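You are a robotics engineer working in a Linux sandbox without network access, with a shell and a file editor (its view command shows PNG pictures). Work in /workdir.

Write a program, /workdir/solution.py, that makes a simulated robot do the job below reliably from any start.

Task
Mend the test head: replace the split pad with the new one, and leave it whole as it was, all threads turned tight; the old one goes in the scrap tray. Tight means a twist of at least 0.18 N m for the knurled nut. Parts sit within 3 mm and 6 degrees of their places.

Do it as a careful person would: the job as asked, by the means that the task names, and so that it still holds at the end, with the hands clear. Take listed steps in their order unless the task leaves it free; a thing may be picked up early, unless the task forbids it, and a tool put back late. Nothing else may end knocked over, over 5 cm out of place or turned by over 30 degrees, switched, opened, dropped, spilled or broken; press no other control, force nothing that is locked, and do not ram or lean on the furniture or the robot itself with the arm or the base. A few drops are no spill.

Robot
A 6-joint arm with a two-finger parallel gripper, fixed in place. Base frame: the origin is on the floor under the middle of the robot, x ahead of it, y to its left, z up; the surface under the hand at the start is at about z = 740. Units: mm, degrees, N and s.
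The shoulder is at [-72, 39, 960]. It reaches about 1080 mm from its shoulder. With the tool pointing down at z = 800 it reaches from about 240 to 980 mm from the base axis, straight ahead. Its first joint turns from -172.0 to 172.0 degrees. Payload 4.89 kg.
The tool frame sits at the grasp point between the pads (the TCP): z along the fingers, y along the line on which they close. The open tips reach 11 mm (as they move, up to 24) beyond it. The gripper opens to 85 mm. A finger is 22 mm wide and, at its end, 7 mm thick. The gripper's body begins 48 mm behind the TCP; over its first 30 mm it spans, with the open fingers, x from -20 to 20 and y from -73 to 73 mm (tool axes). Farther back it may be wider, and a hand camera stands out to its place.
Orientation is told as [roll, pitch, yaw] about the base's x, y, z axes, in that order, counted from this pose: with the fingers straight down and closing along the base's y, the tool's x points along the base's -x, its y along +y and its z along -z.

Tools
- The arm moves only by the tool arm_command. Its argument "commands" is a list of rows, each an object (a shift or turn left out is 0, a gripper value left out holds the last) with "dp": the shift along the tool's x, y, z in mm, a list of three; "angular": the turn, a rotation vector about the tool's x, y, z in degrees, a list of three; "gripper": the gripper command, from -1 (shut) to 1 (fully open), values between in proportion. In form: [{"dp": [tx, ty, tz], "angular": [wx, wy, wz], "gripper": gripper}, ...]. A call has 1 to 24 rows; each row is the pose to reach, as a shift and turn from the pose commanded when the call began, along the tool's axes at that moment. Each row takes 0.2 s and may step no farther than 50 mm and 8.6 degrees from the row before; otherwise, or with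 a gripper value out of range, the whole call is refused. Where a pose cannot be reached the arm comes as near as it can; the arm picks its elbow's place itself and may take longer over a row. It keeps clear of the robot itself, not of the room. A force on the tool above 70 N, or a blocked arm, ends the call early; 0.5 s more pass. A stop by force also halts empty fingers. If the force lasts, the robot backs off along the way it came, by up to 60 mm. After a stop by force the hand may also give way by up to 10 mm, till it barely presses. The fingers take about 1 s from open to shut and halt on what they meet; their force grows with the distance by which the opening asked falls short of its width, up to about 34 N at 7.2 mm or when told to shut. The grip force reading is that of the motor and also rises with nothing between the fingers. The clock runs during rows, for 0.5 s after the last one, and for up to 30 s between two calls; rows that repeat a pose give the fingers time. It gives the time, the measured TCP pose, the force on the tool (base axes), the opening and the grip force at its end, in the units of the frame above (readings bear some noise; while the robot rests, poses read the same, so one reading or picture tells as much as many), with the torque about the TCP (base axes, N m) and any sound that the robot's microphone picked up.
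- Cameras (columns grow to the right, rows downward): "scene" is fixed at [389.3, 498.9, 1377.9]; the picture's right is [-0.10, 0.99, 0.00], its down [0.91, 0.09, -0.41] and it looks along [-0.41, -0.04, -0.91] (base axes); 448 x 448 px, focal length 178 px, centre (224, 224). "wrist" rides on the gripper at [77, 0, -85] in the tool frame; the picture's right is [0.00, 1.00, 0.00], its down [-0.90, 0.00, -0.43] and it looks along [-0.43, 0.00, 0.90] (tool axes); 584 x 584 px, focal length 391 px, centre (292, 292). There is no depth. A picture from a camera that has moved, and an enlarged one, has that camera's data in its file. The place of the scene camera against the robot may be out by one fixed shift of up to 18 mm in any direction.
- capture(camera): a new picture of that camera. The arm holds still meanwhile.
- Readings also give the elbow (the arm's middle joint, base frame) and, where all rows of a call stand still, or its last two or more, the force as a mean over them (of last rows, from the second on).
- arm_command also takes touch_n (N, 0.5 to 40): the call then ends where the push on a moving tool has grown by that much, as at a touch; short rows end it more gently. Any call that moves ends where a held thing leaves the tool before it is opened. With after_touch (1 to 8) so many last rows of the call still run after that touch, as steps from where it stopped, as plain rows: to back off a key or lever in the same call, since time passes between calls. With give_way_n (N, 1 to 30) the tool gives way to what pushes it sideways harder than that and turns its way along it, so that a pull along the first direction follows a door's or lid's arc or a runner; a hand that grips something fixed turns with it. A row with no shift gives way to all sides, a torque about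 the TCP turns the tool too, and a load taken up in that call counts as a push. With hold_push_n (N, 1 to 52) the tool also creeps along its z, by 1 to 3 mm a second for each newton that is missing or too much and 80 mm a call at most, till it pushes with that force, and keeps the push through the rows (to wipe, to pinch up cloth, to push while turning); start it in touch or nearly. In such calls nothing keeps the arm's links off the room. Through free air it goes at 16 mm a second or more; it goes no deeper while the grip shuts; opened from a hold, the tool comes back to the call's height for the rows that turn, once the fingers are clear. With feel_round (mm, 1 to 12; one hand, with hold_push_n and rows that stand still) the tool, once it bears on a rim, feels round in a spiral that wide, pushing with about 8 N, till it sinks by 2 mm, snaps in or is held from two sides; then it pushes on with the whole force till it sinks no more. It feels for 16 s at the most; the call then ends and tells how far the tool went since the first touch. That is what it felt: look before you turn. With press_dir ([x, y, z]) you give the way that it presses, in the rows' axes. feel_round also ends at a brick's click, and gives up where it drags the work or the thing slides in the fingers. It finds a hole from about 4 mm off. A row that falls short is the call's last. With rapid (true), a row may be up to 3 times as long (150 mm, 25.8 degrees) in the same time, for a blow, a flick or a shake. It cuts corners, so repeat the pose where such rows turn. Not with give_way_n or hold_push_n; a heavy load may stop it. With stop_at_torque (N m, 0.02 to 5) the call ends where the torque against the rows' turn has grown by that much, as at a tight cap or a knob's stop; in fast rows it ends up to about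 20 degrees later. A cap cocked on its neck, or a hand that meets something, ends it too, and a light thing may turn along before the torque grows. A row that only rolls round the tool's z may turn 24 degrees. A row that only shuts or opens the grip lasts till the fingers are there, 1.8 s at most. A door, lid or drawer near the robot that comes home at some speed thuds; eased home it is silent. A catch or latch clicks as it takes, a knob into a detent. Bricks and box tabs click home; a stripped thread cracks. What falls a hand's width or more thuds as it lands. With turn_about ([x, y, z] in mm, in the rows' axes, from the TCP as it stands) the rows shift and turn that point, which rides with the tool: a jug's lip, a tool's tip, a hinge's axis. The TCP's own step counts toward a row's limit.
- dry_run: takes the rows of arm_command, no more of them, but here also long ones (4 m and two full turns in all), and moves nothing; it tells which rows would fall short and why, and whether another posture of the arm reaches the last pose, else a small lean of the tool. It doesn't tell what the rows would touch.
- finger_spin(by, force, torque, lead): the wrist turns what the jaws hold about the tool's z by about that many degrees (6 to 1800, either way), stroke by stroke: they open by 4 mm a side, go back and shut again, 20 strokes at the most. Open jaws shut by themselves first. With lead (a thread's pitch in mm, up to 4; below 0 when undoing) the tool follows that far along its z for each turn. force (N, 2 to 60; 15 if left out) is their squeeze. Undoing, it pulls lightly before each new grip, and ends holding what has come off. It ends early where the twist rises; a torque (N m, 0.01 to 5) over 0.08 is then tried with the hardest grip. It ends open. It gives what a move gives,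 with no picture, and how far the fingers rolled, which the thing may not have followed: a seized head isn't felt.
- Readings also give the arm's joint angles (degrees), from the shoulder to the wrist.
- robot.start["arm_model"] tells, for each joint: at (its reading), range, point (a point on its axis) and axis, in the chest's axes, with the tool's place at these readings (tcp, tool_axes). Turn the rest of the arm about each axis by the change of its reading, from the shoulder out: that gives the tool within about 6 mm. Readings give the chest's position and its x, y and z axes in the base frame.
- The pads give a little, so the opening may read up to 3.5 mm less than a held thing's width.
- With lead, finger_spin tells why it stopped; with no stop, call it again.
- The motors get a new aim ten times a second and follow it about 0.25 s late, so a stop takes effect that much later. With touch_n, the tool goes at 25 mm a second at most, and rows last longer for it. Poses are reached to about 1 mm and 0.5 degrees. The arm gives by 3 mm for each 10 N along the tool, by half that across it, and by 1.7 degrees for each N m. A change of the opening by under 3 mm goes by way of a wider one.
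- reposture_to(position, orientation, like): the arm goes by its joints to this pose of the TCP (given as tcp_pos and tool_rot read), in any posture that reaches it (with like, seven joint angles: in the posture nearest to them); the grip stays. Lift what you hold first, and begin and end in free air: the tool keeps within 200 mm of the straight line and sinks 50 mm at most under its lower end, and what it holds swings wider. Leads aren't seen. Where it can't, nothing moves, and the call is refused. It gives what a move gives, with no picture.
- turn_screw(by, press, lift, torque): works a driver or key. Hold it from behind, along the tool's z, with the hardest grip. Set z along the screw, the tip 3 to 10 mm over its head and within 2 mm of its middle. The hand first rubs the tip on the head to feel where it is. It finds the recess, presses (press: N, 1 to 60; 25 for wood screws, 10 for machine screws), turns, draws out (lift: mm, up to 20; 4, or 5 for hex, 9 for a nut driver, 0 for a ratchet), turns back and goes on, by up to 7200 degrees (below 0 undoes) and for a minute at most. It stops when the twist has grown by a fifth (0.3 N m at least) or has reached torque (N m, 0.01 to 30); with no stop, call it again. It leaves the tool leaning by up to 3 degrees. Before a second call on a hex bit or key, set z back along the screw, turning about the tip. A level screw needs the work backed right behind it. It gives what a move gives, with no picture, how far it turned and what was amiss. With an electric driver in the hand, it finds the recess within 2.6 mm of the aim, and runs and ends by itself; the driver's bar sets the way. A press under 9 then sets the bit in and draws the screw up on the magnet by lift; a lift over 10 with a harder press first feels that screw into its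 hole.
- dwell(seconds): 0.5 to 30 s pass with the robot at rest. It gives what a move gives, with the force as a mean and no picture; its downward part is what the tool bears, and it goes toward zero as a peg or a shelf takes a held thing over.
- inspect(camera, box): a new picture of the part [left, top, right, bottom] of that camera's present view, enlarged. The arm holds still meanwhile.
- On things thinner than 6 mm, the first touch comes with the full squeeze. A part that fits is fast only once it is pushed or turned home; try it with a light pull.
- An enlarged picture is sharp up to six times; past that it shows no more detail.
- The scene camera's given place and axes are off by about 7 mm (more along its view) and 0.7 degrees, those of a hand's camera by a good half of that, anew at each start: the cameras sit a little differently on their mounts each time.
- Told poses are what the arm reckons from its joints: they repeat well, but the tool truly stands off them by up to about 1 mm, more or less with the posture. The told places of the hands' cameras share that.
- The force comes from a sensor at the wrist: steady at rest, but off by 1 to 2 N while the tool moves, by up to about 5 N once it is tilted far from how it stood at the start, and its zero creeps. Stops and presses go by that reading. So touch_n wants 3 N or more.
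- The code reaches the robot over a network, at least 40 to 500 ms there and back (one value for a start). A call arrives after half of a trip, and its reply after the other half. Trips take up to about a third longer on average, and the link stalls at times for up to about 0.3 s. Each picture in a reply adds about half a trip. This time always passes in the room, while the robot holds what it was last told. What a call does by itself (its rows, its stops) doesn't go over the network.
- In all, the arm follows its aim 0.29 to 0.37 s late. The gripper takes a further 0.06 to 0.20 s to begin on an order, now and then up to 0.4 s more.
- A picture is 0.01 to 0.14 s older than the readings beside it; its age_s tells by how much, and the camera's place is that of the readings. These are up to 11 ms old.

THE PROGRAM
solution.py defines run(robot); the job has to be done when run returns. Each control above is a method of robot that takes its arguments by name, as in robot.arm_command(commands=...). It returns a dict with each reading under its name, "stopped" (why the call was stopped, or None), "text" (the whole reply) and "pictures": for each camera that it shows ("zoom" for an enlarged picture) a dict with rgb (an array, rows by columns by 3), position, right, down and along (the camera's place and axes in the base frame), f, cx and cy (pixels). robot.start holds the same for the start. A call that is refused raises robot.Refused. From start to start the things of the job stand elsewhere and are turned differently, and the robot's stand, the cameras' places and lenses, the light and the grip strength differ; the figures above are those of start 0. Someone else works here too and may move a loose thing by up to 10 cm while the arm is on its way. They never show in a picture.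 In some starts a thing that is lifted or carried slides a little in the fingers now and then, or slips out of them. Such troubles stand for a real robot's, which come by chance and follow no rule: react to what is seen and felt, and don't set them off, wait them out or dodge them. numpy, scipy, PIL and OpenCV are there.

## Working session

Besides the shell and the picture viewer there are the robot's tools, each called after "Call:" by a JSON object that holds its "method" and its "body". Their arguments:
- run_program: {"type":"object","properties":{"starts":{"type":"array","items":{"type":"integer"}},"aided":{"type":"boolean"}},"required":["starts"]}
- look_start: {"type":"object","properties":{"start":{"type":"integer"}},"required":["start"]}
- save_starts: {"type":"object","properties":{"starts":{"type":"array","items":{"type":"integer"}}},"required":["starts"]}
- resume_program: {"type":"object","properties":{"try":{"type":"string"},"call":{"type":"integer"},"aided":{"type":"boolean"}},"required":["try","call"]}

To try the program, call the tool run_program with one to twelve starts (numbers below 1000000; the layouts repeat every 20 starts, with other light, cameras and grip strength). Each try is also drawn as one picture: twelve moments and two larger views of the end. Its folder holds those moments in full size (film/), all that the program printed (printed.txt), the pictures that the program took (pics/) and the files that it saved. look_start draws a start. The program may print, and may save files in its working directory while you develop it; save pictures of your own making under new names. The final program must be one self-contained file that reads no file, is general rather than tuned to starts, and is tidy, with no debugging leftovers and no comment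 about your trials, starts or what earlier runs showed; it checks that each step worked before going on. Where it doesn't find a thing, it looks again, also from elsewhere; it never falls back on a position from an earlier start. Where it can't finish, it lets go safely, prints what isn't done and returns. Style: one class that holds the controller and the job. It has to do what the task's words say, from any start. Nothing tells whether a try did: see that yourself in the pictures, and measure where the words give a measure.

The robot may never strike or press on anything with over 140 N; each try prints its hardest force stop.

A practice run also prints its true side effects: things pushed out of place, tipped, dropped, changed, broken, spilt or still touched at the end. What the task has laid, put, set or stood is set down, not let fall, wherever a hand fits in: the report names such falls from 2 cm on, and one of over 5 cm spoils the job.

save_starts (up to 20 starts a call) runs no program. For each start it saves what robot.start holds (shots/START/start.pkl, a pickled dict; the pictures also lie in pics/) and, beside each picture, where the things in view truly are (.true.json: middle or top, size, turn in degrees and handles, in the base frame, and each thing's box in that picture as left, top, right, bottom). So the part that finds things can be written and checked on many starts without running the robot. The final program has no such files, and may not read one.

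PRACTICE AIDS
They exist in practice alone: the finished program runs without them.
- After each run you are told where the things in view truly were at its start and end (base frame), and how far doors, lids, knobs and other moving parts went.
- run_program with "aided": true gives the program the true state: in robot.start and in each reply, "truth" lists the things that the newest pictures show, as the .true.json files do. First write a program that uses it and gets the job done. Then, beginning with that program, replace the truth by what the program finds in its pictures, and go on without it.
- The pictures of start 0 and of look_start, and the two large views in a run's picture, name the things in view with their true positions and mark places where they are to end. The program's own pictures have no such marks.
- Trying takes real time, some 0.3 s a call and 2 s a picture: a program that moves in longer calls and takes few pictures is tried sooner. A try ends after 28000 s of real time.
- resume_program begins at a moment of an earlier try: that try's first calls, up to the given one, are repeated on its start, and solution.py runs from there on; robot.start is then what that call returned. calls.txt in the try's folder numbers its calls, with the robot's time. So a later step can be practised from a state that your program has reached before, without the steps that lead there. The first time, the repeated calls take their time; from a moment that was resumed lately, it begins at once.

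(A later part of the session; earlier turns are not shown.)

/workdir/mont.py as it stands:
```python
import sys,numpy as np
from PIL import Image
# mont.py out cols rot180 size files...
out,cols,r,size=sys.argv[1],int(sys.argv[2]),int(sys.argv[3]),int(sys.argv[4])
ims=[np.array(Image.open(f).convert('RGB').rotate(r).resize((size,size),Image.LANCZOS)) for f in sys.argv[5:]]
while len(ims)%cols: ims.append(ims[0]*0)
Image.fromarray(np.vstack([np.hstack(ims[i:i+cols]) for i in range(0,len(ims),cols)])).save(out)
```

```bash
cd /workdir && cat dbg.py; cat drill.py; cat inj.py; cat lg.sh; cat ed1.py
```

```text
# ---- development hooks (not part of the final program)
import functools, time as _t
np.set_printoptions(suppress=True, precision=2, linewidth=200)
def _f(x):
    if isinstance(x, SimpleNamespace) and hasattr(x,'p') and not hasattr(x,'rgb'):
        return f"<{x.p} yaw{Mender.bearing(x.R[:,1])-90:.1f} tilt{Mender.tilt(x.R):.1f} s{getattr(x,'support',-1):.2f}/{getattr(x,'clarity',-1):.2f}>"
    if isinstance(x,tuple) and len(x)==2: return _f(x[0])+' '+str(bool(x[1]))
    if isinstance(x,(str,bool,int)) or x is None: return str(x)
    if isinstance(x,float): return f"{x:.2f}"
    if isinstance(x,np.ndarray) and x.size<=6: return str(x)
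    return '.'
def _wrap(name, after=None, before=False):
    fn=getattr(Mender,name)
    def w(self,*a,**k):
        if before: print(f"[{self.reading['time_s']:.0f} c{_N[0]}] == {name}",*map(_f,a))
        r=fn(self,*a,**k)
        if not before: print(f"  [{self.reading['time_s']:.0f} c{_N[0]}] {name}",*map(_f,a),'->',_f(r),after(self,r,*a) if after else '')
        return r
    setattr(Mender,name,w)
_N=[0]; _K=[0]
for _n in ('remove','install','tighten','recover','survey'): _wrap(_n,before=True)
_wrap('find_head'); _wrap('see_on_head',lambda s,r,n:(r.p-s.seat(n)) if r else ''); _wrap('see_lying'); _wrap('confirm'); _wrap('slide_holder'); _wrap('pick_up'); _wrap('set_down')
_wrap('adjust',lambda s,r,*a:f"{s.mount} {s.shift} {_f(s.head)}")
_wrap('find_tray',lambda s,r:_f(s.tray)+str(np.array(s.tray.size)))
_wrap('see_held',lambda s,r:f"{s.held.p} lean {s.held_lean():.1f} s{_S[0]:.2f}")
_S=[0]
_match=Mender.match
def _m(self,view,model,*a):
    r=_match(self,view,model,*a); _S[0]=r.support
    if not hasattr(view,'k'): _K[0]+=1; view.k=_K[0]; view.best=-1
    if r.support>view.best:
        view.best=r.support
        im=np.clip(view.rgb,0,255).astype(np.uint8)[...,::-1].copy()
        pts=self.outline(view,model,r)[0]
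        for u in (self.project(view,pts) if len(pts) else []): cv2.circle(im,(int(round(u[0])),int(round(u[1]))),2,(255,0,255),-1)
        cv2.putText(im,f"c{_N[0]} s{r.support:.2f}",(5,35),0,1.2,(0,255,255),3)
        cv2.imwrite(f"fit_{_N[0]:03d}.jpg",im)
    return r
Mender.match=_m
class _Spy:
    def __init__(s,r): s.r=r; s.start=r.start; s.Refused=r.Refused
    def __getattr__(s,n):
        def call(**k):
            _N[0]+=1; o=getattr(s.r,n)(**k)
            if n=='arm_command':
                opt={a:round(b,2) for a,b in k.items() if a!='commands'}
                snd=[l for l in o['text'].split('\n') if 'sound' in l or 'heard' in l]
                if o['stopped'] or snd or 'stop_at_torque' in k:
                    print(f"      c{_N[0]} {opt} {o['tcp_pos']} {o['tool_rot']} F{o['force']} Tz{o['torque'][2]} op{o['opening']}",(o['stopped'] or '')[8:50],*snd)
            return o
        return call
import pickle
_rec=Mender.recover
def _r(self):
    if 'truth' in self.reading: print('   TRUTH',' | '.join(f"{t['name'][:8]} {t.get('centre')} y{t['yaw']} t{t.get('tilt')}" for t in self.reading['truth'] if t['name'][:4] in ('knur','pad ','cent','spli','new ')))
    return _rec(self)
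Mender.recover=_r
import builtins
_LOG=open('log.txt','w'); _OUT=[]
def print(*a):
    t=' '.join(map(str,a)); _LOG.write(t+'\n'); _LOG.flush()
    if not t.startswith((' ','[')): builtins.print(f"c{_N[0]}",t)
_persist=Mender.persist; _STEP=[0]; _SKIP=[0]
def _p(self,step):
    _STEP[0]+=1
    if _STEP[0]<=_SKIP[0]: return
    d={k:v for k,v in self.__dict__.items() if k not in ('robot','grid')}
    if _STEP[0]>1: pickle.dump((_STEP[0]-1,_N[0],d),open(f'state_{_N[0]}.pkl','wb'))
    return _persist(self,step)
Mender.persist=_p
def run(robot):
    if 'RESUME' in globals():
        m=Mender.__new__(Mender); _SKIP[0],_N[0],d=pickle.load(open(RESUME,'rb'))
        m.__dict__.update(d); m.robot=_Spy(robot); m.reading=robot.start
        t=np.arange(m.corner,-m.corner,m.cell); m.grid=np.stack(np.meshgrid(t,t,indexing='ij'),-1)
        if 'PRE' in globals(): PRE(m)
        m.work()
    else: Mender(_Spy(robot)).work()

# ---- drop drill (development only): lets parts fall near the head and records the aftermath
def _truth(m,name):
    tr=m.robot.capture(camera='wrist')['truth']
    return [t for t in tr if t['name'].split()[-1]==name.split()[-1] and (name[-3:]!='pad' or t['name']==name)]
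def _drop(m,name,rng):
    shape=PARTS[name][0]; seat=m.seat(name)
    d=rng.uniform(4,85); way=m.axes(m.bearing(-m.head.p)+rng.uniform(-110,110))[:,0]
    p=m.p.copy(); end=p+way*(d+60)
    while m.hand_room(m.line(p,m.R,end,m.R,10))<10 and p[2]<m.bench+220: p=p+UP*6; end=end+UP*6
    m.move(p,step=15,rest=1)
    still=rng.random()<0.6
    op=m.reading['opening']+6; m.held=None
    if still:
        m.move(p+way*d,rest=2); m.fingers(op)
    else:
        m.move(p+way*(d-45),rest=2); q=m.p.copy()
        m.follow([(q+way*30,m.R,op),(q+way*60,m.R),(q+way*90,m.R)])
    m.at[name]=m.pose(np.r_[m.p[:2],m.bench+125],m.at[name].R)
    m.move(m.p+UP*30,step=15,rest=8)
    return d,still
_SHOT=[0]
def _record(m,name,note):
    shots=[]
    for swing in (0,):
        m.look_from(m.head.p,320,m.mid_yaw(m.head.p)+swing)
        whole=m.capture(); close=m.zoom(m.head.p+UP*40,125)
        shots.append([{k:(np.clip(v,0,255).round().astype(np.uint8) if k=='rgb' else v) for k,v in vars(x).items() if k not in('hsv','tone','edges')} for x in (whole,close)])
    tr=_truth(m,name); _SHOT[0]+=1
    if name in NUTS:
        o=m.at[NUTS[name==NUTS[0]]].p; tr=[t for t in tr if np.linalg.norm(np.array(t['centre'])-o-UP*9)>6]
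    print('DROP',_SHOT[0],name,note,'->',[(((np.array(t['centre'])-m.head.p)@m.head.R).round().tolist(),t.get('tilt')) for t in tr])
    d={k:v for k,v in m.__dict__.items() if k not in ('robot','grid','first_view','reading')}
    d['reading']={k:v for k,v in m.reading.items() if k!='pictures'}
    pickle.dump((name,tr,shots,d),open(f'drop_{_SHOT[0]}.pkl','wb'))
def _fetch(m,name):
    for k in range(7):
        try:
            if k: m.recover()
            m.locate(name)
            if m.on_head(name):
                m.undo_nut(name) if name in NUTS else m.grasp_on_head(name)
                m.lift_off(name)
            else: m.pick_up(name)
            m.see_held()
            if abs(m.held_lean())>10:
                m.park(); raise m.Retry('straighter grip')
            return True
        except m.Retry as e: print('   retry',e)
        except m.Unfinished as e: print('LOST',name,e); return False
    print('GAVE UP',name); return False
def run(robot):
    m=Mender(_Spy(robot)); rng=np.random.default_rng(int(np.asarray(robot.start['pictures']['wrist']['rgb'],int).sum())+SEED)
    m.survey(); m.locate('new pad')
    for name in (*NUTS,'holder','nose','split pad'):
        try:
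            m.undo_nut(name) if name in NUTS else m.grasp_on_head(name)
            m.lift_off(name); home=m.at[name]
            for k in range(COUNT[name]):
                if k:
                    yaw=m.across(m.head)+180*(m.held.R[1,1]<0) if name=='holder' else m.easy_yaw(home.p)
                    m.travel(*m.placing(home.p+UP*3,m.axes(yaw)))
                d,still=_drop(m,name,rng); _record(m,name,f"d{d:.0f} {'still' if still else 'moving'}")
                if not _fetch(m,name): return
            if m.held: m.park()
        except (m.Retry,m.Unfinished) as e:
            print('drill ends:',e); break

# ---- fault injection (development only)
_M=[]
_init=Mender.__init__
def _i(self,robot):
    _M.append(self); _init(self,robot)
    global _RNG; _RNG=np.random.default_rng(int(np.asarray(robot.start['pictures']['wrist']['rgb'],int).sum())+SEED)
Mender.__init__=_i
_DROPS={}
_ga=_Spy.__getattr__
def _g(s,n):
    f=_ga(s,n)
    def call(**k):
        m=_M[0] if _M else None
        if n=='arm_command' and m and m.held and 'stop_at_torque' not in k and len(k['commands'])>2 and not any('gripper' in r for r in k['commands']):
            name=m.held.name; rows=k['commands']
            if _DROPS.get((name,_STEP[0]),0)<1 and _RNG.random()<RATE*len(rows)*(0.25 if 'touch_n' in k else 1):
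                j=int(_RNG.integers(len(rows))); _DROPS[(name,_STEP[0])]=1
                rows=[dict(r) for r in (rows+[rows[-1]]*9)[:max(j+9,0)]][:24]
                if j+4<len(rows):
                    rows[j]['gripper']=(m.reading['opening']+5)/85*2-1; rows[j+4]['gripper']=-1.0
                    where=m.p+m.R@rows[j]['dp']
                    f(commands=rows); o=f(commands=[{'gripper':-1.0}]*3)
                    o=dict(o,stopped='the held thing left the tool')
                    print('DROP',name,(where-m.head.p).round(),'->',[((np.array(t['centre'])-m.head.p).round().tolist(),t.get('tilt')) for t in s.r.capture(camera='wrist')['truth'] if t['name'].split()[-1]==name.split()[-1] and (name[-3:]!='pad' or t['name']==name)]); _N[0]+=1
                    return o
        return f(**k)
    return call
_Spy.__getattr__=_g
#!/bin/bash
# lg.sh run from-pattern nlines
sed -n "/$2/,\$p" runs/$1/log.txt | grep -v "TRUTH\|stop_at_torque\|== recover" | sed -E 's/ s-1.00\/-1.00//g; s/\[[0-9]+ c/[c/; s/ +/ /g; s/ yaw-?[0-9.]+//g; s/in row [0-9]+: the force on the tool changed by//; s/([0-9])\.[0-9]+( |\])/\1\2/g' | head -$3 | cut -c1-170
import re
s=open('core.py').read()
def rep(a,b):
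    global s
    assert s.count(a)==1,(s.count(a),a)
    s=s.replace(a,b)
def method(name,new):
    global s
    m=re.search(r'    def '+name+r'\(.*?(?=\n    (?:def |@staticmethod|# -----)|\n\ndef )',s,re.S)
    s=s[:m.start()]+(new.strip('\n')+'\n' if new else '')+s[m.end()+(0 if new else 1):]
```

```bash
cd /workdir && sed -i "s/_wrap('slide_holder')/_wrap('slide')/" dbg.py && cat core.py dbg.py > solution.py && python3 -c "import ast;ast.parse(open('solution.py').read())" && cp core.py core_v4.py
```

```text
(no output)
```

Call:
{"method": "run_program", "body": {"starts": [100,101,102,103,104,105,106,107,108,109,110,111]}}

```text
start 100: the program ran to its end; ended at 720 s after 341 calls; force stops 0; side effects: none; picture: runs/023_start100/film.png
truly, at the start (base frame, mm): new pad middle [355.0, 533.0, 752.0], turned -57.0 degrees; pad holder middle [228.0, 685.0, 834.0], turned 0.0 degrees; knurled nut middle [175.0, 685.0, 848.0], turned 0.0 degrees; knurled nut middle [281.0, 685.0, 848.0], turned 0.0 degrees; scrap top [461.0, 643.0, 744.0], turned -172.0 degrees
truly, at the end (base frame, mm): new pad middle [228.0, 685.0, 832.0], turned -57.0 degrees; pad holder middle [227.0, 684.0, 834.0], turned 0.0 degrees; centring nose middle [228.0, 685.0, 855.0], turned 0.0 degrees; knurled nut middle [175.0, 685.0, 847.0], turned 144.0 degrees; knurled nut middle [281.0, 685.0, 848.0], turned -154.0 degrees; split pad middle [462.0, 643.0, 756.0], turned 0.0 degrees; scrap top [461.0, 643.0, 744.0], turned -172.0 degrees; scrap tray middle [461.0, 643.0, 753.0], turned -172.0 degrees; leaflet middle [270.0, 890.0, 873.0], turned 13.0 degrees
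c296 The second nut is tight at 0.51 N m.
c327 The first nut is tight at 0.31 N m.
c334 The second nut is tight at 0.41 N m.
c339 The test head is mended and the split pad is in the scrap tray.

start 101: the program ran to its end; ended at 800 s after 348 calls; force stops 0; side effects: none; picture: runs/023_start101/film.png
truly, at the start (base frame, mm): backing ring middle [328.0, 685.0, 816.0], turned 0.0 degrees; new pad middle [389.0, 584.0, 752.0], turned -18.0 degrees; pad holder middle [328.0, 685.0, 834.0], turned 0.0 degrees; centring nose middle [328.0, 685.0, 855.0], turned 0.0 degrees; knurled nut middle [275.0, 685.0, 848.0], turned 0.0 degrees; knurled nut middle [381.0, 685.0, 848.0], turned 0.0 degrees; split pad middle [328.0, 685.0, 832.0], turned 0.0 degrees; scrap top [585.0, 657.0, 744.0], turned 103.0 degrees
truly, at the end (base frame, mm): new pad middle [328.0, 685.0, 832.0], turned -18.0 degrees; pad holder middle [328.0, 684.0, 834.0], turned 0.0 degrees; centring nose middle [328.0, 685.0, 855.0], turned 0.0 degrees; knurled nut middle [275.0, 685.0, 847.0], turned 149.0 degrees; knurled nut middle [381.0, 685.0, 848.0], turned -174.0 degrees; split pad middle [585.0, 658.0, 756.0], turned 0.0 degrees; scrap top [585.0, 657.0, 744.0], turned 103.0 degrees; scrap tray middle [585.0, 657.0, 753.0], turned 103.0 degrees; leaflet middle [245.0, 919.0, 873.0], turned 5.0 degrees
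c302 The second nut is tight at 0.37 N m.
c329 The first nut is tight at 0.33 N m.
c341 The second nut is tight at 0.42 N m.
c346 The test head is mended and the split pad is in the scrap tray.

start 102: the program ran to its end; ended at 720 s after 329 calls; force stops 0; side effects: none; picture: runs/023_start102/film.png
truly, at the start (base frame, mm): new pad middle [624.0, 470.0, 752.0], turned 176.0 degrees; pad holder middle [378.0, 635.0, 834.0], turned 0.0 degrees; centring nose middle [378.0, 635.0, 855.0], turned 0.0 degrees; knurled nut middle [325.0, 635.0, 848.0], turned 0.0 degrees; knurled nut middle [431.0, 635.0, 848.0], turned 0.0 degrees; split pad middle [378.0, 635.0, 832.0], turned 0.0 degrees; scrap top [547.0, 674.0, 744.0], turned -44.0 degrees
truly, at the end (base frame, mm): new pad middle [378.0, 634.0, 832.0], turned 175.0 degrees; pad holder middle [377.0, 634.0, 834.0], turned 0.0 degrees; centring nose middle [378.0, 635.0, 855.0], turned 0.0 degrees; knurled nut middle [325.0, 635.0, 847.0], turned 135.0 degrees; knurled nut middle [431.0, 635.0, 848.0], turned -149.0 degrees; split pad middle [547.0, 674.0, 756.0], turned 0.0 degrees; scrap top [547.0, 674.0, 744.0], turned -44.0 degrees; scrap tray middle [547.0, 674.0, 753.0], turned -44.0 degrees; leaflet middle [294.0, 930.0, 873.0], turned 8.0 degrees
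c280 The second nut is tight at 0.46 N m.
c310 The first nut is tight at 0.32 N m.
c322 The second nut is tight at 0.52 N m.
c327 The test head is mended and the split pad is in the scrap tray.

start 103: the program ran to its end; ended at 712 s after 338 calls; force stops 0; side effects: none; picture: runs/023_start103/film.png
truly, at the start (base frame, mm): new pad middle [465.0, 478.0, 752.0], turned -133.0 degrees; pad holder middle [278.0, 535.0, 834.0], turned 0.0 degrees; centring nose middle [278.0, 535.0, 855.0], turned 0.0 degrees; knurled nut middle [225.0, 535.0, 848.0], turned 0.0 degrees; knurled nut middle [331.0, 535.0, 848.0], turned 0.0 degrees; scrap top [498.0, 595.0, 744.0], turned 0.0 degrees
truly, at the end (base frame, mm): pad holder middle [278.0, 535.0, 834.0], turned -1.0 degrees; centring nose middle [278.0, 535.0, 855.0], turned 0.0 degrees; knurled nut middle [225.0, 535.0, 847.0], turned 143.0 degrees; knurled nut middle [331.0, 535.0, 848.0], turned -151.0 degrees; split pad middle [497.0, 596.0, 756.0], turned 0.0 degrees; scrap top [498.0, 595.0, 744.0], turned 0.0 degrees; scrap tray middle [498.0, 595.0, 753.0], turned 0.0 degrees; leaflet middle [339.0, 874.0, 873.0], turned -3.0 degrees
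c158 Trying again: the holder is no longer where it was seen.
c290 The second nut is tight at 0.31 N m.
c318 The first nut is tight at 0.31 N m.
c331 The second nut is tight at 0.47 N m.
c336 The test head is mended and the split pad is in the scrap tray.

start 104: the program ran to its end; ended at 696 s after 309 calls; force stops 0; side effects: none; picture: runs/023_start104/film.png
truly, at the start (base frame, mm): new pad middle [302.0, 495.0, 752.0], turned 90.0 degrees; pad holder middle [328.0, 635.0, 834.0], turned 0.0 degrees; centring nose middle [328.0, 635.0, 855.0], turned 0.0 degrees; knurled nut middle [275.0, 635.0, 848.0], turned 0.0 degrees; knurled nut middle [381.0, 635.0, 848.0], turned 0.0 degrees; split pad middle [328.0, 635.0, 832.0], turned 0.0 degrees; scrap top [522.0, 570.0, 744.0], turned 71.0 degrees
truly, at the end (base frame, mm): new pad middle [328.0, 634.0, 832.0], turned 90.0 degrees; pad holder middle [327.0, 634.0, 834.0], turned 0.0 degrees; centring nose middle [328.0, 635.0, 855.0], turned -19.0 degrees; knurled nut middle [275.0, 635.0, 847.0], turned 138.0 degrees; knurled nut middle [381.0, 635.0, 848.0], turned -144.0 degrees; split pad middle [522.0, 570.0, 756.0], turned 0.0 degrees; scrap top [522.0, 570.0, 744.0], turned 71.0 degrees; scrap tray middle [522.0, 570.0, 753.0], turned 71.0 degrees; leaflet middle [440.0, 882.0, 873.0], turned -16.0 degrees
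c271 The second nut is tight at 0.44 N m.
c291 The first nut is tight at 0.30 N m.
c302 The second nut is tight at 0.38 N m.
c307 The test head is mended and the split pad is in the scrap tray.

start 105: the program ran to its end; ended at 786 s after 321 calls; force stops 0; side effects: none; picture: runs/023_start105/film.png
truly, at the start (base frame, mm): new pad middle [470.0, 524.0, 752.0], turned -93.0 degrees; pad holder middle [328.0, 635.0, 834.0], turned 0.0 degrees; centring nose middle [328.0, 635.0, 855.0], turned 0.0 degrees; knurled nut middle [275.0, 635.0, 848.0], turned 0.0 degrees; knurled nut middle [381.0, 635.0, 848.0], turned 0.0 degrees; split pad middle [328.0, 635.0, 832.0], turned 0.0 degrees; scrap top [479.0, 669.0, 744.0], turned 82.0 degrees
truly, at the end (base frame, mm): new pad middle [328.0, 635.0, 832.0], turned -93.0 degrees; pad holder middle [327.0, 635.0, 834.0], turned -1.0 degrees; centring nose middle [328.0, 635.0, 855.0], turned 0.0 degrees; knurled nut middle [275.0, 635.0, 847.0], turned 149.0 degrees; knurled nut middle [381.0, 635.0, 848.0], turned -162.0 degrees; split pad middle [479.0, 669.0, 756.0], turned 0.0 degrees; scrap top [479.0, 670.0, 744.0], turned 82.0 degrees; scrap tray middle [479.0, 670.0, 753.0], turned 82.0 degrees; leaflet middle [459.0, 1000.0, 873.0], turned 2.0 degrees
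c281 The second nut is tight at 0.41 N m.
c307 The first nut is tight at 0.28 N m.
c314 The second nut is tight at 0.38 N m.
c319 The test head is mended and the split pad is in the scrap tray.

start 106: the program ran to its end; ended at 682 s after 317 calls; force stops 0; side effects: none; picture: runs/023_start106/film.png
truly, at the start (base frame, mm): new pad middle [461.0, 695.0, 752.0], turned 50.0 degrees; pad holder middle [278.0, 735.0, 834.0], turned 0.0 degrees
truly, at the end (base frame, mm): new pad middle [278.0, 735.0, 832.0], turned 45.0 degrees; pad holder middle [277.0, 734.0, 834.0], turned 0.0 degrees; centring nose middle [278.0, 735.0, 855.0], turned 11.0 degrees; knurled nut middle [225.0, 735.0, 847.0], turned 142.0 degrees; knurled nut middle [331.0, 735.0, 848.0], turned -153.0 degrees; split pad middle [499.0, 795.0, 756.0], turned -6.0 degrees; scrap top [498.0, 795.0, 744.0], turned 0.0 degrees; scrap tray middle [498.0, 795.0, 753.0], turned 0.0 degrees; leaflet middle [169.0, 931.0, 873.0], turned 17.0 degrees
c282 The second nut is tight at 0.42 N m.
c303 The first nut is tight at 0.34 N m.
c310 The second nut is tight at 0.46 N m.
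c315 The test head is mended and the split pad is in the scrap tray.

start 107: the program ran to its end; ended at 741 s after 348 calls; force stops 0; side effects: none; picture: runs/023_start107/film.png
truly, at the start (base frame, mm): new pad middle [362.0, 539.0, 752.0], turned -152.0 degrees; pad holder middle [328.0, 735.0, 834.0], turned 0.0 degrees; scrap top [548.0, 795.0, 744.0], turned 0.0 degrees
truly, at the end (base frame, mm): new pad middle [328.0, 735.0, 832.0], turned 170.0 degrees; pad holder middle [327.0, 734.0, 834.0], turned 0.0 degrees; centring nose middle [328.0, 735.0, 855.0], turned 0.0 degrees; knurled nut middle [275.0, 735.0, 847.0], turned 139.0 degrees; knurled nut middle [381.0, 735.0, 848.0], turned -155.0 degrees; split pad middle [546.0, 795.0, 756.0], turned 3.0 degrees; scrap top [548.0, 795.0, 744.0], turned 0.0 degrees; scrap tray middle [548.0, 795.0, 753.0], turned 0.0 degrees; leaflet middle [251.0, 947.0, 873.0], turned -5.0 degrees
c130 Trying again: the new pad slipped out of the fingers.
c304 The second nut is tight at 0.44 N m.
c335 The first nut is tight at 0.30 N m.
c341 The second nut is tight at 0.41 N m.
c346 The test head is mended and the split pad is in the scrap tray.

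start 108: the program ran to its end; ended at 900 s after 336 calls; force stops 0; side effects: none; picture: runs/023_start108/film.png
truly, at the start (base frame, mm): pad holder middle [378.0, 685.0, 834.0], turned 0.0 degrees; scrap top [598.0, 745.0, 744.0], turned 0.0 degrees
truly, at the end (base frame, mm): pad holder middle [377.0, 684.0, 834.0], turned 0.0 degrees; knurled nut middle [431.0, 685.0, 848.0], turned -166.0 degrees; split pad middle [597.0, 745.0, 756.0], turned 3.0 degrees; scrap top [598.0, 745.0, 744.0], turned 0.0 degrees; scrap tray middle [598.0, 745.0, 753.0], turned 0.0 degrees; leaflet middle [373.0, 993.0, 873.0], turned -2.0 degrees
c291 The second nut is tight at 0.53 N m.
c316 The first nut is tight at 0.28 N m.
c329 The second nut is tight at 0.50 N m.
c334 The test head is mended and the split pad is in the scrap tray.

start 109: the program ran to its end; ended at 831 s after 319 calls; force stops 0; side effects: none; picture: runs/023_start109/film.png
truly, at the start (base frame, mm): backing ring middle [328.0, 685.0, 816.0], turned 0.0 degrees; new pad middle [446.0, 554.0, 752.0], turned -120.0 degrees; pad holder middle [328.0, 685.0, 834.0], turned 0.0 degrees; centring nose middle [328.0, 685.0, 855.0], turned 0.0 degrees; knurled nut middle [275.0, 685.0, 848.0], turned 0.0 degrees; knurled nut middle [381.0, 685.0, 848.0], turned 0.0 degrees; split pad middle [328.0, 685.0, 832.0], turned 0.0 degrees; scrap top [567.0, 607.0, 744.0], turned 167.0 degrees
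truly, at the end (base frame, mm): new pad middle [328.0, 684.0, 832.0], turned -120.0 degrees; pad holder middle [327.0, 684.0, 834.0], turned 0.0 degrees; centring nose middle [328.0, 685.0, 855.0], turned 0.0 degrees; knurled nut middle [275.0, 685.0, 847.0], turned 140.0 degrees; knurled nut middle [381.0, 685.0, 848.0], turned -152.0 degrees; split pad middle [567.0, 607.0, 756.0], turned 0.0 degrees; scrap top [567.0, 607.0, 744.0], turned 167.0 degrees; scrap tray middle [567.0, 607.0, 753.0], turned 167.0 degrees
c285 The second nut is tight at 0.38 N m.
c306 The first nut is tight at 0.36 N m.
c312 The second nut is tight at 0.45 N m.
c317 The test head is mended and the split pad is in the scrap tray.

start 110: the program ran to its end; ended at 811 s after 350 calls; force stops 0; side effects: none; picture: runs/023_start110/film.png
truly, at the start (base frame, mm): new pad middle [179.0, 771.0, 752.0], turned 24.0 degrees; pad holder middle [178.0, 685.0, 834.0], turned 0.0 degrees; centring nose middle [178.0, 685.0, 855.0], turned 0.0 degrees; knurled nut middle [125.0, 685.0, 848.0], turned 0.0 degrees; knurled nut middle [231.0, 685.0, 848.0], turned 0.0 degrees; scrap top [410.0, 643.0, 744.0], turned -130.0 degrees
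truly, at the end (base frame, mm): new pad middle [178.0, 684.0, 832.0], turned 35.0 degrees; pad holder middle [178.0, 685.0, 834.0], turned -1.0 degrees; centring nose middle [178.0, 685.0, 855.0], turned 0.0 degrees; knurled nut middle [125.0, 685.0, 847.0], turned 141.0 degrees; knurled nut middle [231.0, 685.0, 848.0], turned -149.0 degrees; split pad middle [411.0, 644.0, 756.0], turned 0.0 degrees; scrap top [410.0, 643.0, 744.0], turned -130.0 degrees; scrap tray middle [410.0, 643.0, 753.0], turned -130.0 degrees; leaflet middle [143.0, 935.0, 873.0], turned -5.0 degrees
c313 The second nut is tight at 0.48 N m.
c336 The first nut is tight at 0.27 N m.
c343 The second nut is tight at 0.49 N m.
c348 The test head is mended and the split pad is in the scrap tray.

start 111: the program ran to its end; ended at 883 s after 355 calls; force stops 0; side effects: none; picture: runs/023_start111/film.png
truly, at the start (base frame, mm): backing ring middle [278.0, 685.0, 816.0], turned 0.0 degrees; new pad middle [363.0, 869.0, 752.0], turned 79.0 degrees; pad holder middle [278.0, 685.0, 834.0], turned 0.0 degrees; centring nose middle [278.0, 685.0, 855.0], turned 0.0 degrees; knurled nut middle [225.0, 685.0, 848.0], turned 0.0 degrees; knurled nut middle [331.0, 685.0, 848.0], turned 0.0 degrees; split pad middle [278.0, 685.0, 832.0], turned 0.0 degrees; scrap top [455.0, 628.0, 744.0], turned 97.0 degrees; scrap tray middle [455.0, 628.0, 753.0], turned 97.0 degrees
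truly, at the end (base frame, mm): new pad middle [278.0, 685.0, 832.0], turned 89.0 degrees; pad holder middle [278.0, 686.0, 834.0], turned 0.0 degrees; centring nose middle [278.0, 685.0, 855.0], turned 0.0 degrees; knurled nut middle [225.0, 685.0, 848.0], turned -170.0 degrees; knurled nut middle [331.0, 685.0, 847.0], turned 131.0 degrees; split pad middle [455.0, 628.0, 756.0], turned 0.0 degrees; scrap top [455.0, 628.0, 744.0], turned 97.0 degrees; scrap tray middle [455.0, 628.0, 753.0], turned 97.0 degrees; leaflet middle [359.0, 1039.0, 873.0], turned 5.0 degrees
c121 Trying again: the new pad is no longer where it was seen.
c200 Trying again: the first nut is not seen on its seat.
c300 The second nut is tight at 0.34 N m.
c341 The first nut is tight at 0.30 N m.
c348 The second nut is tight at 0.41 N m.
c353 The test head is mended and the split pad is in the scrap tray.
```

View /workdir/runs/023_start108/film.png

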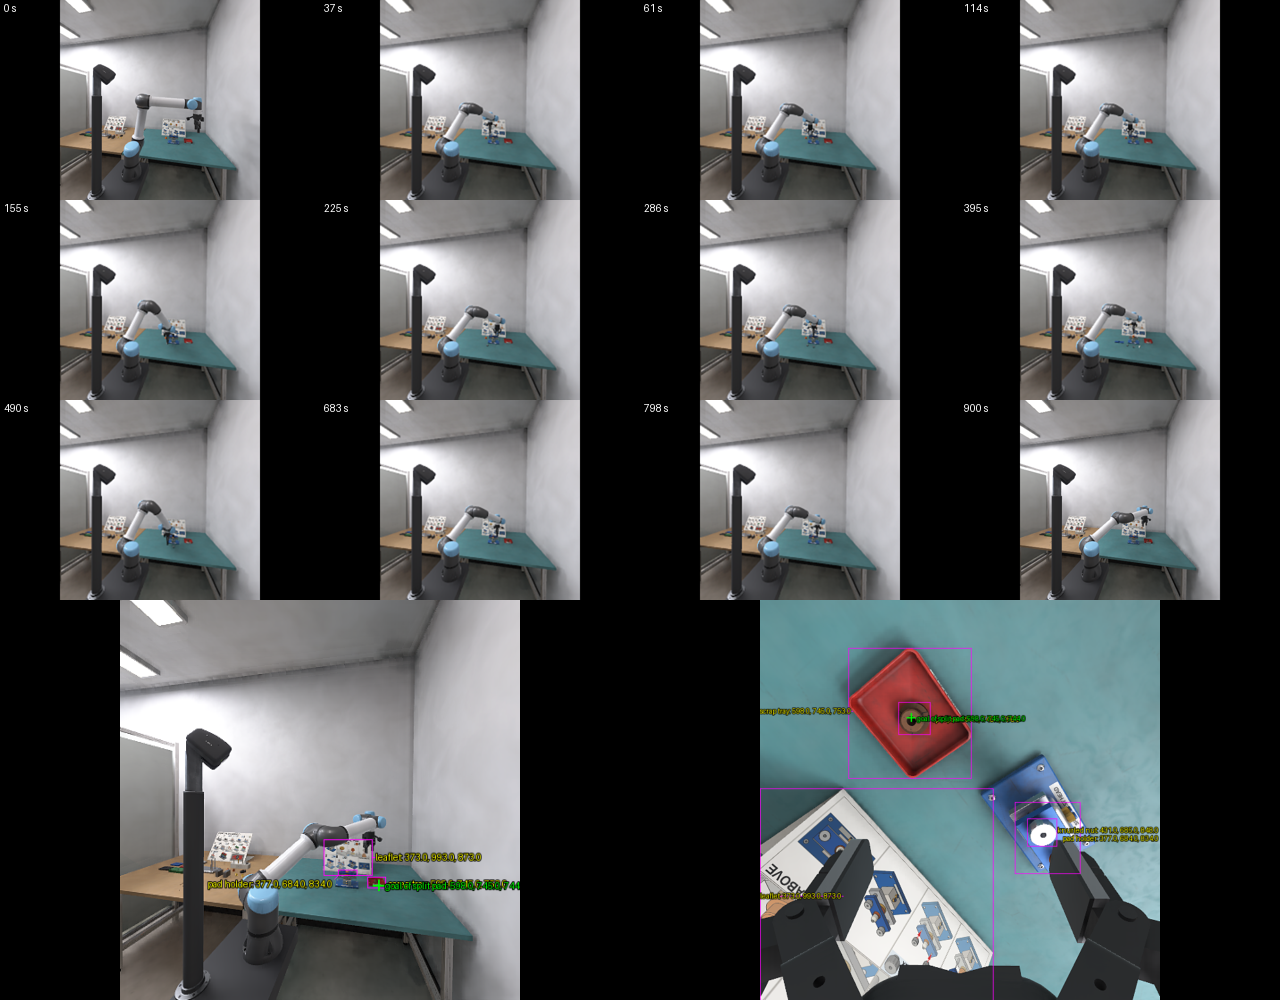

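```bash
cd /workdir; ./lg.sh 023_start111 "install first nut" 45; echo ------; ./lg.sh 023_start107 "install new pad" 30; grep -c confirm runs/023_*/log.txt
```

```text
[c177] == install first nut
 [c180] see_lying first nut <[228 544 740 ] tilt0.0> -> <[227 544 740 ] tilt0 s0.67/0.48> True 
 [c185] pick_up first nut -> None 
 [c186] see_held -> None [ 0 0 26] lean -0 s0.92
 [c188] see_held -> None [ 0 0 26] lean -0 s0.92
 c191 {'touch_n': 5} [224.8, 685.0, 871] [-0.1, 0.0, -162] F[-1.3, 0.1, 1] Tz0 op27 
 [c200] see_on_head first nut -> <[225 685 843] tilt0 s0.79/0.56> [0 0 4]
Trying again: the first nut is not seen on its seat.
[c201] == install first nut
 [c203] see_on_head first nut -> <[225 685 843] tilt0 s0.78/0.52> [0 0 4]
 [c222] see_on_head first nut -> <[225 685 839] tilt0 s0.78/0.51> [-0 -0 -0]
[c222] == install second nut
 [c225] see_lying second nut <[317 539 740 ] tilt0.0> -> <[316 539 740 ] tilt0 s0.70/0.53> True 
 [c230] pick_up second nut -> None 
 [c231] see_held -> None [ 0 -0 26] lean -0 s0.93
 [c233] see_held -> None [ 0 -0 26] lean -0 s0.93
 c236 {'touch_n': 5} [330.9, 684.9, 871] [-0.2, 0.0, -169] F[-0.5, 0.9, 0] Tz0 op27 
 [c257] see_on_head second nut -> <[331 685 839] tilt0 s0.81/0.65> [ 0 0 -0]
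[c257] == tighten second nut
The second nut is tight at 0 N m.
[c300] == tighten first nut
The first nut is tight at 0 N m.
[c341] == tighten second nut
The second nut is tight at 0 N m.
[c348] == remove split pad True
 [c350] find_tray -> . <[455 628 740 ] tilt0.0>[120 100 ]
 [c353] see_lying split pad <[455 628 740 ] tilt0.0> -> <[454 628 744 ] tilt0 s0.85/0.78> True 
The test head is mended and the split pad is in the scrap tray.
------
[c120] == install new pad
 [c123] see_lying new pad <[359 539 739 ] tilt0.0> -> <[362 539 739 ] tilt0 s0.83/0.80> True 
 [c128] pick_up new pad -> None 
 [c129] see_held -> None [-0 -0 35] lean 0 s0.80
 c130 {} [326.8, 735.2, 905] [-0.3, 0.6, 0] F[0.3, -0.4, -0] Tz0 op0 in row 10: the held thing left the tool; t heard: thud
Trying again: the new pad slipped out of the fingers.
[c131] == install new pad
 [c133] see_on_head new pad -> None 
 [c136] see_lying new pad <[348 626 739 ] tilt0.0> -> <[351 622 739 ] tilt0 s0.81/0.74> True 
 [c141] pick_up new pad -> None 
 [c142] see_held -> None [-0 -0 34] lean 0 s0.83
 [c144] see_held -> None [-0 -0 34 ] lean 0 s0.84
 c147 {'touch_n': 5} [327.6, 735.6, 854] [0.0, 0.2, 0] F[0.8, 0.3, 0] Tz0 op25 in row 22: the force on the tool changed b
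 [c151] see_on_head new pad -> <[327 735 819] tilt0 s0.78/0.66> [-0. 0 -0]
[c151] == install nose
 [c154] see_lying nose <[174 732 739 ] tilt0.0> -> <[176 732 739 ] tilt0 s0.81/0.74> True 
 [c159] pick_up nose -> None 
 [c160] see_held -> None [ 1 -0 24] lean -0 s0.87
 [c162] see_held -> None [ 1 -0 24] lean -0 s0.83
 c165 {'touch_n': 5} [328.1, 735.2, 871] [0.0, -0.2, 0] F[0.8, 1.0, -2] Tz0 op20  heard: snap
 [c170] see_on_head nose -> <[327 735 845] tilt0 s0.80/0.72> [ 0. -0 0]
[c170] == install holder
 [c173] see_lying holder <[129 640 739 ] tilt0.0> -> <[128 640 739 ] tilt0 s0.76/0.67> True 
 [c178] pick_up holder -> None 
 [c179] see_held -> None [-0 -0 23] lean 0 s0.74
 [c181] see_held -> None [-0 0 23] lean 0 s0.73
 c184 {'touch_n': 5} [327.2, 735.3, 851] [-0.2, 0.4, 0] F[0.8, -0.1, -0] Tz0 op43 in row 22: the force on the tool changed b
 [c188] see_on_head holder -> <[327 735 827] tilt0 s0.54/0.17> [-0. 0 -1]
[c188] == install first nut
 [c191] see_lying first nut <[273 596 739 ] tilt0.0> -> <[272 596 739 ] tilt0 s0.67/0.52> True 
runs/023_start100/log.txt:0
runs/023_start101/log.txt:0
runs/023_start102/log.txt:1
runs/023_start103/log.txt:1
runs/023_start104/log.txt:1
runs/023_start105/log.txt:0
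runs/023_start106/log.txt:0
runs/023_start107/log.txt:0
runs/023_start108/log.txt:0
runs/023_start109/log.txt:1
runs/023_start110/log.txt:1
runs/023_start111/log.txt:0
```

```bash
cd /workdir && sed -n "/c177\] == install first nut/,/install second nut/p" runs/023_start111/log.txt | cut -c1-200; grep -B2 confirm runs/023_*/log.txt | cut -c1-220; grep "see_on_head holder" runs/023_*/log.txt | cut -c1-200
```

```text
[455 c177] == install first nut
  [459 c180] see_lying first nut <[228.94 544.39 740.3 ] yaw59.8 tilt0.0 s-1.00/-1.00> -> <[227.76 544.46 740.3 ] yaw59.8 tilt0.0 s0.67/0.48> True 
  [474 c185] pick_up first nut -> None 
  [474 c186] see_held -> None [ 0.2   0.06 26.32] lean -0.0 s0.92
  [478 c188] see_held -> None [ 0.17  0.06 26.34] lean -0.0 s0.92
      c191 {'touch_n': 5} [224.8, 685.0, 871.5] [-0.1, 0.0, -162.1] F[-1.3, 0.1, 1.0] Tz0.01 op27.3 in row 5: the force on the tool changed by
      c192 {'stop_at_torque': 0.16} [225.3, 685.1, 871.0] [0.0, -0.1, 5.6] F[-0.5, 0.2, 1.3] Tz0.06 op27.3 
      c194 {'stop_at_torque': 0.08} [225.1, 685.0, 870.8] [0.0, 0.0, -69.6] F[-0.4, 0.2, 0.9] Tz0.03 op28.1 
      c196 {'stop_at_torque': 0.08} [225.0, 685.3, 870.7] [0.0, 0.1, 102.3] F[-1.0, -0.3, 1.0] Tz-0.02 op27.6 in row 6: the torque grew by the amount as
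  [513 c200] see_on_head first nut -> <[225.24 685.21 843.57] yaw-0.1 tilt0.0 s0.79/0.56> [0.12 0.03 4.27]
Trying again: the first nut is not seen on its seat.
[513 c200] == recover
[517 c201] == install first nut
  [518 c203] see_on_head first nut -> <[225.24 685.21 843.57] yaw-0.1 tilt0.0 s0.78/0.52> [0.12 0.03 4.27]
      c208 {'stop_at_torque': 0.08} [225.1, 685.5, 869.8] [0.1, 0.1, -69.6] F[-3.2, 1.8, 2.8] Tz0.07 op28.1 
      c210 {'stop_at_torque': 0.08} [225.1, 685.2, 868.3] [-0.1, -0.1, -69.5] F[-0.8, 0.9, 0.0] Tz0.05 op27.6 
      c212 {'stop_at_torque': 0.08} [225.1, 684.9, 868.0] [-0.1, -0.1, -69.5] F[-0.9, 1.3, 0.2] Tz0.0 op27.6 
      c214 {'stop_at_torque': 0.08} [225.1, 685.2, 867.4] [0.1, 0.2, -69.8] F[-3.2, 1.9, 0.1] Tz0.04 op27.6 
      c216 {'stop_at_torque': 0.08} [225.2, 685.1, 866.4] [0.0, 0.1, -69.7] F[-0.9, 0.5, 2.3] Tz0.02 op27.6 
      c218 {'stop_at_torque': 0.08} [224.8, 685.3, 865.8] [0.1, -0.1, -38.4] F[-1.5, 0.6, -0.1] Tz-0.02 op27.6 in row 12: the torque grew by the amount a
  [591 c222] see_on_head first nut -> <[225.05 685.1  839.04] yaw-0.1 tilt0.0 s0.78/0.51> [-0.07 -0.09 -0.26]
[591 c222] == install second nut
runs/023_start102/log.txt-  [33 c23] adjust . 740.30 -> None [-3.33  3.26 -7.58  0.09 -0.1  -0.14] [-1.18  1.62  0.  ] <[378.31 635.45 740.3 ] yaw-0.0 tilt0.0 s-1.00/-1.00>
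runs/023_start102/log.txt-  [42 c30] see_lying new pad <[616.87 474.11 740.3 ] yaw-212.4 tilt0.0 s-1.00/-1.00> -> <[625.59 469.63 738.25] yaw-212.4 tilt0.3 s0.84/0.75> False 
runs/023_start102/log.txt:  [52 c36] confirm new pad <[625.59 469.63 738.25] yaw-212.4 tilt0.3 s0.84/0.75> -> <[624.12 470.66 740.18] yaw-212.4 tilt0.1 s0.79/0.73> 
--
runs/023_start103/log.txt-[351 c159] == install holder
runs/023_start103/log.txt-  [353 c162] see_lying holder <[ 29.88 548.23 740.  ] yaw0.6 tilt0.0 s-1.00/-1.00> -> <[ 20.29 547.95 739.25] yaw0.6 tilt0.4 s0.85/0.67> False 
runs/023_start103/log.txt:  [362 c168] confirm holder <[ 20.29 547.95 739.25] yaw0.6 tilt0.4 s0.85/0.67> -> <[ 20.45 547.29 739.91] yaw0.7 tilt0.7 s0.71/0.59> 
--
runs/023_start104/log.txt-  [33 c23] adjust . 740.50 -> None [ -2.43   2.03 -12.75  -0.06   0.25   0.03] [-1.64 -1.4   0.  ] <[328.04 634.78 740.5 ] yaw-0.1 tilt0.0 s-1.00/-1.00>
runs/023_start104/log.txt-  [40 c28] see_lying new pad <[301.87 498.88 740.5 ] yaw2.8 tilt0.0 s-1.00/-1.00> -> <[301.16 493.9  740.32] yaw2.8 tilt0.3 s0.89/0.84> False 
runs/023_start104/log.txt:  [50 c34] confirm new pad <[301.16 493.9  740.32] yaw2.8 tilt0.3 s0.89/0.84> -> <[301.76 494.61 740.34] yaw2.8 tilt0.0 s0.74/0.64> 
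--
runs/023_start109/log.txt-  [46 c25] adjust . 740.00 -> None [ 0.43  1.17 -3.01  0.04  0.   -0.03] [0.82 1.2  0.  ] <[328.35 685.04 740.  ] yaw-0.0 tilt0.0 s-1.00/-1.00>
runs/023_start109/log.txt-  [53 c30] see_lying new pad <[442.45 561.79 740.  ] yaw5.3 tilt0.0 s-1.00/-1.00> -> <[446.85 553.95 738.97] yaw5.3 tilt0.2 s0.89/0.80> False 
runs/023_start109/log.txt:  [67 c36] confirm new pad <[446.85 553.95 738.97] yaw5.3 tilt0.2 s0.89/0.80> -> <[446.7  554.48 740.14] yaw5.3 tilt0.0 s0.82/0.73> 
--
runs/023_start110/log.txt-  [41 c25] adjust . 740.10 -> None [-0.58  0.62 -7.63 -0.34  0.06  0.04] [-0.14 -0.92  0.  ] <[178.31 685.11 740.1 ] yaw-0.0 tilt0.0 s-1.00/-1.00>
runs/023_start110/log.txt-  [47 c30] see_lying new pad <[179.88 765.62 740.1 ] yaw56.7 tilt0.0 s-1.00/-1.00> -> <[179.26 771.47 739.35] yaw56.7 tilt0.3 s0.88/0.83> False 
runs/023_start110/log.txt:  [59 c36] confirm new pad <[179.26 771.47 739.35] yaw56.7 tilt0.3 s0.88/0.83> -> <[179.25 770.74 740.14] yaw56.7 tilt0.2 s0.85/0.79> 
runs/023_start100/log.txt:  [383 c175] see_on_head holder -> <[228.09 685.29 828.78] yaw-0.1 tilt0.0 s0.59/0.17> [-0.    0.3  -0.32]
runs/023_start101/log.txt:  [412 c173] see_on_head holder -> <[329.18 684.31 828.18] yaw-0.1 tilt0.0 s0.63/0.24> [-0.   -0.16 -0.62]
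runs/023_start102/log.txt:  [404 c179] see_on_head holder -> <[378.31 636.19 828.44] yaw-0.0 tilt0.0 s0.55/0.24> [ 0.    0.73 -0.86]
runs/023_start103/log.txt:  [392 c183] see_on_head holder -> <[276.98 536.36 828.74] yaw0.0 tilt0.0 s0.58/0.27> [ 0.    0.51 -0.26]
runs/023_start104/log.txt:  [403 c177] see_on_head holder -> <[328.04 635.37 829.13] yaw-0.1 tilt0.0 s0.59/0.19> [-0.    0.59 -0.37]
runs/023_start105/log.txt:  [427 c171] see_on_head holder -> <[327.93 635.25 828.61] yaw-0.0 tilt0.0 s0.48/0.13> [ 0.    0.18 -0.79]
runs/023_start106/log.txt:  [377 c173] see_on_head holder -> <[278.28 735.27 828.2 ] yaw0.0 tilt0.0 s0.61/0.21> [ 0.    0.16 -1.1 ]
runs/023_start107/log.txt:  [408 c188] see_on_head holder -> <[327.49 735.52 827.84] yaw0.1 tilt0.0 s0.54/0.17> [-0.    0.15 -1.06]
runs/023_start108/log.txt:  [471 c171] see_on_head holder -> <[378.15 685.01 828.71] yaw-0.0 tilt0.0 s0.64/0.19> [-0.   -0.39 -0.99]
runs/023_start109/log.txt:  [469 c179] see_on_head holder -> <[328.35 685.32 827.24] yaw-0.0 tilt0.0 s0.57/0.18> [ 0.    0.28 -1.76]
runs/023_start110/log.txt:  [465 c199] see_on_head holder -> <[178.31 685.45 828.63] yaw-0.0 tilt0.0 s0.62/0.17> [-0.    0.34 -0.47]
runs/023_start111/log.txt:  [455 c177] see_on_head holder -> <[278.12 685.57 828.89] yaw-0.1 tilt0.0 s0.63/0.26> [-0.    0.46 -0.41]
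```

```bash
cd /workdir && cat runs/023_start107/printed.txt | tail -20; ls runs/023_start107 | head -50
```

```text
c130 Trying again: the new pad slipped out of the fingers.
c304 The second nut is tight at 0.44 N m.
c335 The first nut is tight at 0.30 N m.
c341 The second nut is tight at 0.41 N m.
c346 The test head is mended and the split pad is in the scrap tray.
calls.txt
film
film.png
fit_002.jpg
fit_003.jpg
fit_009.jpg
fit_011.jpg
fit_013.jpg
fit_015.jpg
fit_017.jpg
fit_019.jpg
fit_021.jpg
fit_032.jpg
fit_120.jpg
fit_123.jpg
fit_125.jpg
fit_129.jpg
fit_133.jpg
fit_136.jpg
fit_138.jpg
fit_142.jpg
fit_144.jpg
fit_151.jpg
fit_154.jpg
fit_156.jpg
fit_160.jpg
fit_162.jpg
fit_170.jpg
fit_173.jpg
fit_175.jpg
fit_179.jpg
fit_181.jpg
fit_188.jpg
fit_191.jpg
fit_193.jpg
fit_197.jpg
fit_199.jpg
fit_223.jpg
fit_226.jpg
fit_228.jpg
fit_232.jpg
fit_234.jpg
fit_256.jpg
fit_346.jpg
log.txt
pics
printed.txt
solution.py
state_104.pkl
state_120.pkl
```

```bash
cd /workdir && python3 mont.py a.png 2 0 584 runs/023_start105/fit_171.jpg runs/023_start109/fit_179.jpg runs/023_start107/fit_188.jpg runs/023_start102/fit_179.jpg; grep -h "see_on_head" runs/023_*/log.txt | grep -v holder | sed -E 's/.*see_on_head //; s/-> <.*tilt0.0//' | sort | awk '{print}' | cut -c1-70 | paste - - 
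```

```text
first nut  s0.70/0.36> [-0.07  0.07 -0.3 ]	first nut  s0.74/0.47> [ 0.   -0.   -0.21]
first nut  s0.74/0.47> [ 0.14 -0.18 -0.12]	first nut  s0.74/0.48> [ 0.08 -0.11  0.07]
first nut  s0.75/0.44> [ 0.04 -0.04 -0.31]	first nut  s0.75/0.61> [-0.02  0.03 -0.2 ]
first nut  s0.76/0.49> [-0.07  0.14  0.03]	first nut  s0.76/0.53> [ 0.12 -0.2  -0.21]
first nut  s0.78/0.47> [-0.04  0.07 -0.25]	first nut  s0.78/0.51> [-0.07 -0.09 -0.26]
first nut  s0.78/0.52> [0.12 0.03 4.27]	first nut  s0.78/0.53> [ 0.01 -0.01 -0.03]
first nut  s0.78/0.59> [ 0.09 -0.18 -0.29]	first nut  s0.79/0.56> [0.12 0.03 4.27]
new pad  s0.66/0.57> [0.05 0.03 1.46]	new pad  s0.77/0.67> [-0.    0.32 -0.3 ]
new pad  s0.78/0.66> [-0.    0.38 -0.54]	new pad  s0.79/0.66> [ 0.   -0.09 -0.29]
new pad  s0.79/0.67> [ 0.   -0.07 -0.24]	new pad  s0.80/0.68> [-0.    0.41 -0.27]
new pad  s0.80/0.68> [-0.    0.58 -0.13]	new pad  s0.80/0.69> [-0.    0.86  0.2 ]
new pad  s0.82/0.68> [ 0.11  0.18 -0.49]	new pad  s0.84/0.71> [-0.    0.41 -0.54]
new pad  s0.84/0.74> [-0.    0.25 -0.59]	new pad  s0.85/0.75> [-0.07  0.04 -1.02]
new pad -> None 	nose  s0.75/0.68> [-0.    0.07 -0.91]
nose  s0.79/0.71> [-0.24 -0.18  0.2 ]	nose  s0.80/0.72> [ 0.   -0.19  0.01]
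nose  s0.81/0.75> [ 0.12 -0.07  0.09]	nose  s0.82/0.75> [ 0.   -0.07 -0.44]
nose  s0.82/0.75> [-0.08 -0.13  0.36]	nose  s0.83/0.74> [-0.    0.08  0.42]
nose  s0.84/0.75> [ 0.   -0.04 -0.21]	nose  s0.84/0.75> [-0.    0.11 -0.17]
nose  s0.84/0.75> [-0.    0.2  -0.08]	nose  s0.84/0.76> [-0.    0.16  0.24]
nose  s0.84/0.77> [ 0.   -0.19 -0.06]	second nut  s0.76/0.54> [-0.03  0.15  0.52]
second nut  s0.78/0.56> [0.25 0.18 0.4 ]	second nut  s0.78/0.58> [ 0.25  0.14 -0.02]
second nut  s0.78/0.59> [-0.06 -0.1   0.41]	second nut  s0.79/0.53> [0.01 0.   0.36]
second nut  s0.79/0.59> [-0.02 -0.03  0.5 ]	second nut  s0.79/0.64> [0.17 0.13 0.88]
second nut  s0.80/0.51> [-0.06  0.28  0.63]	second nut  s0.80/0.58> [-0.15 -0.19  0.32]
second nut  s0.80/0.67> [ 0.15  0.09 -0.22]	second nut  s0.81/0.62> [-0.    0.01  0.61]
second nut  s0.81/0.65> [ 0.14  0.3  -0.09]	
```

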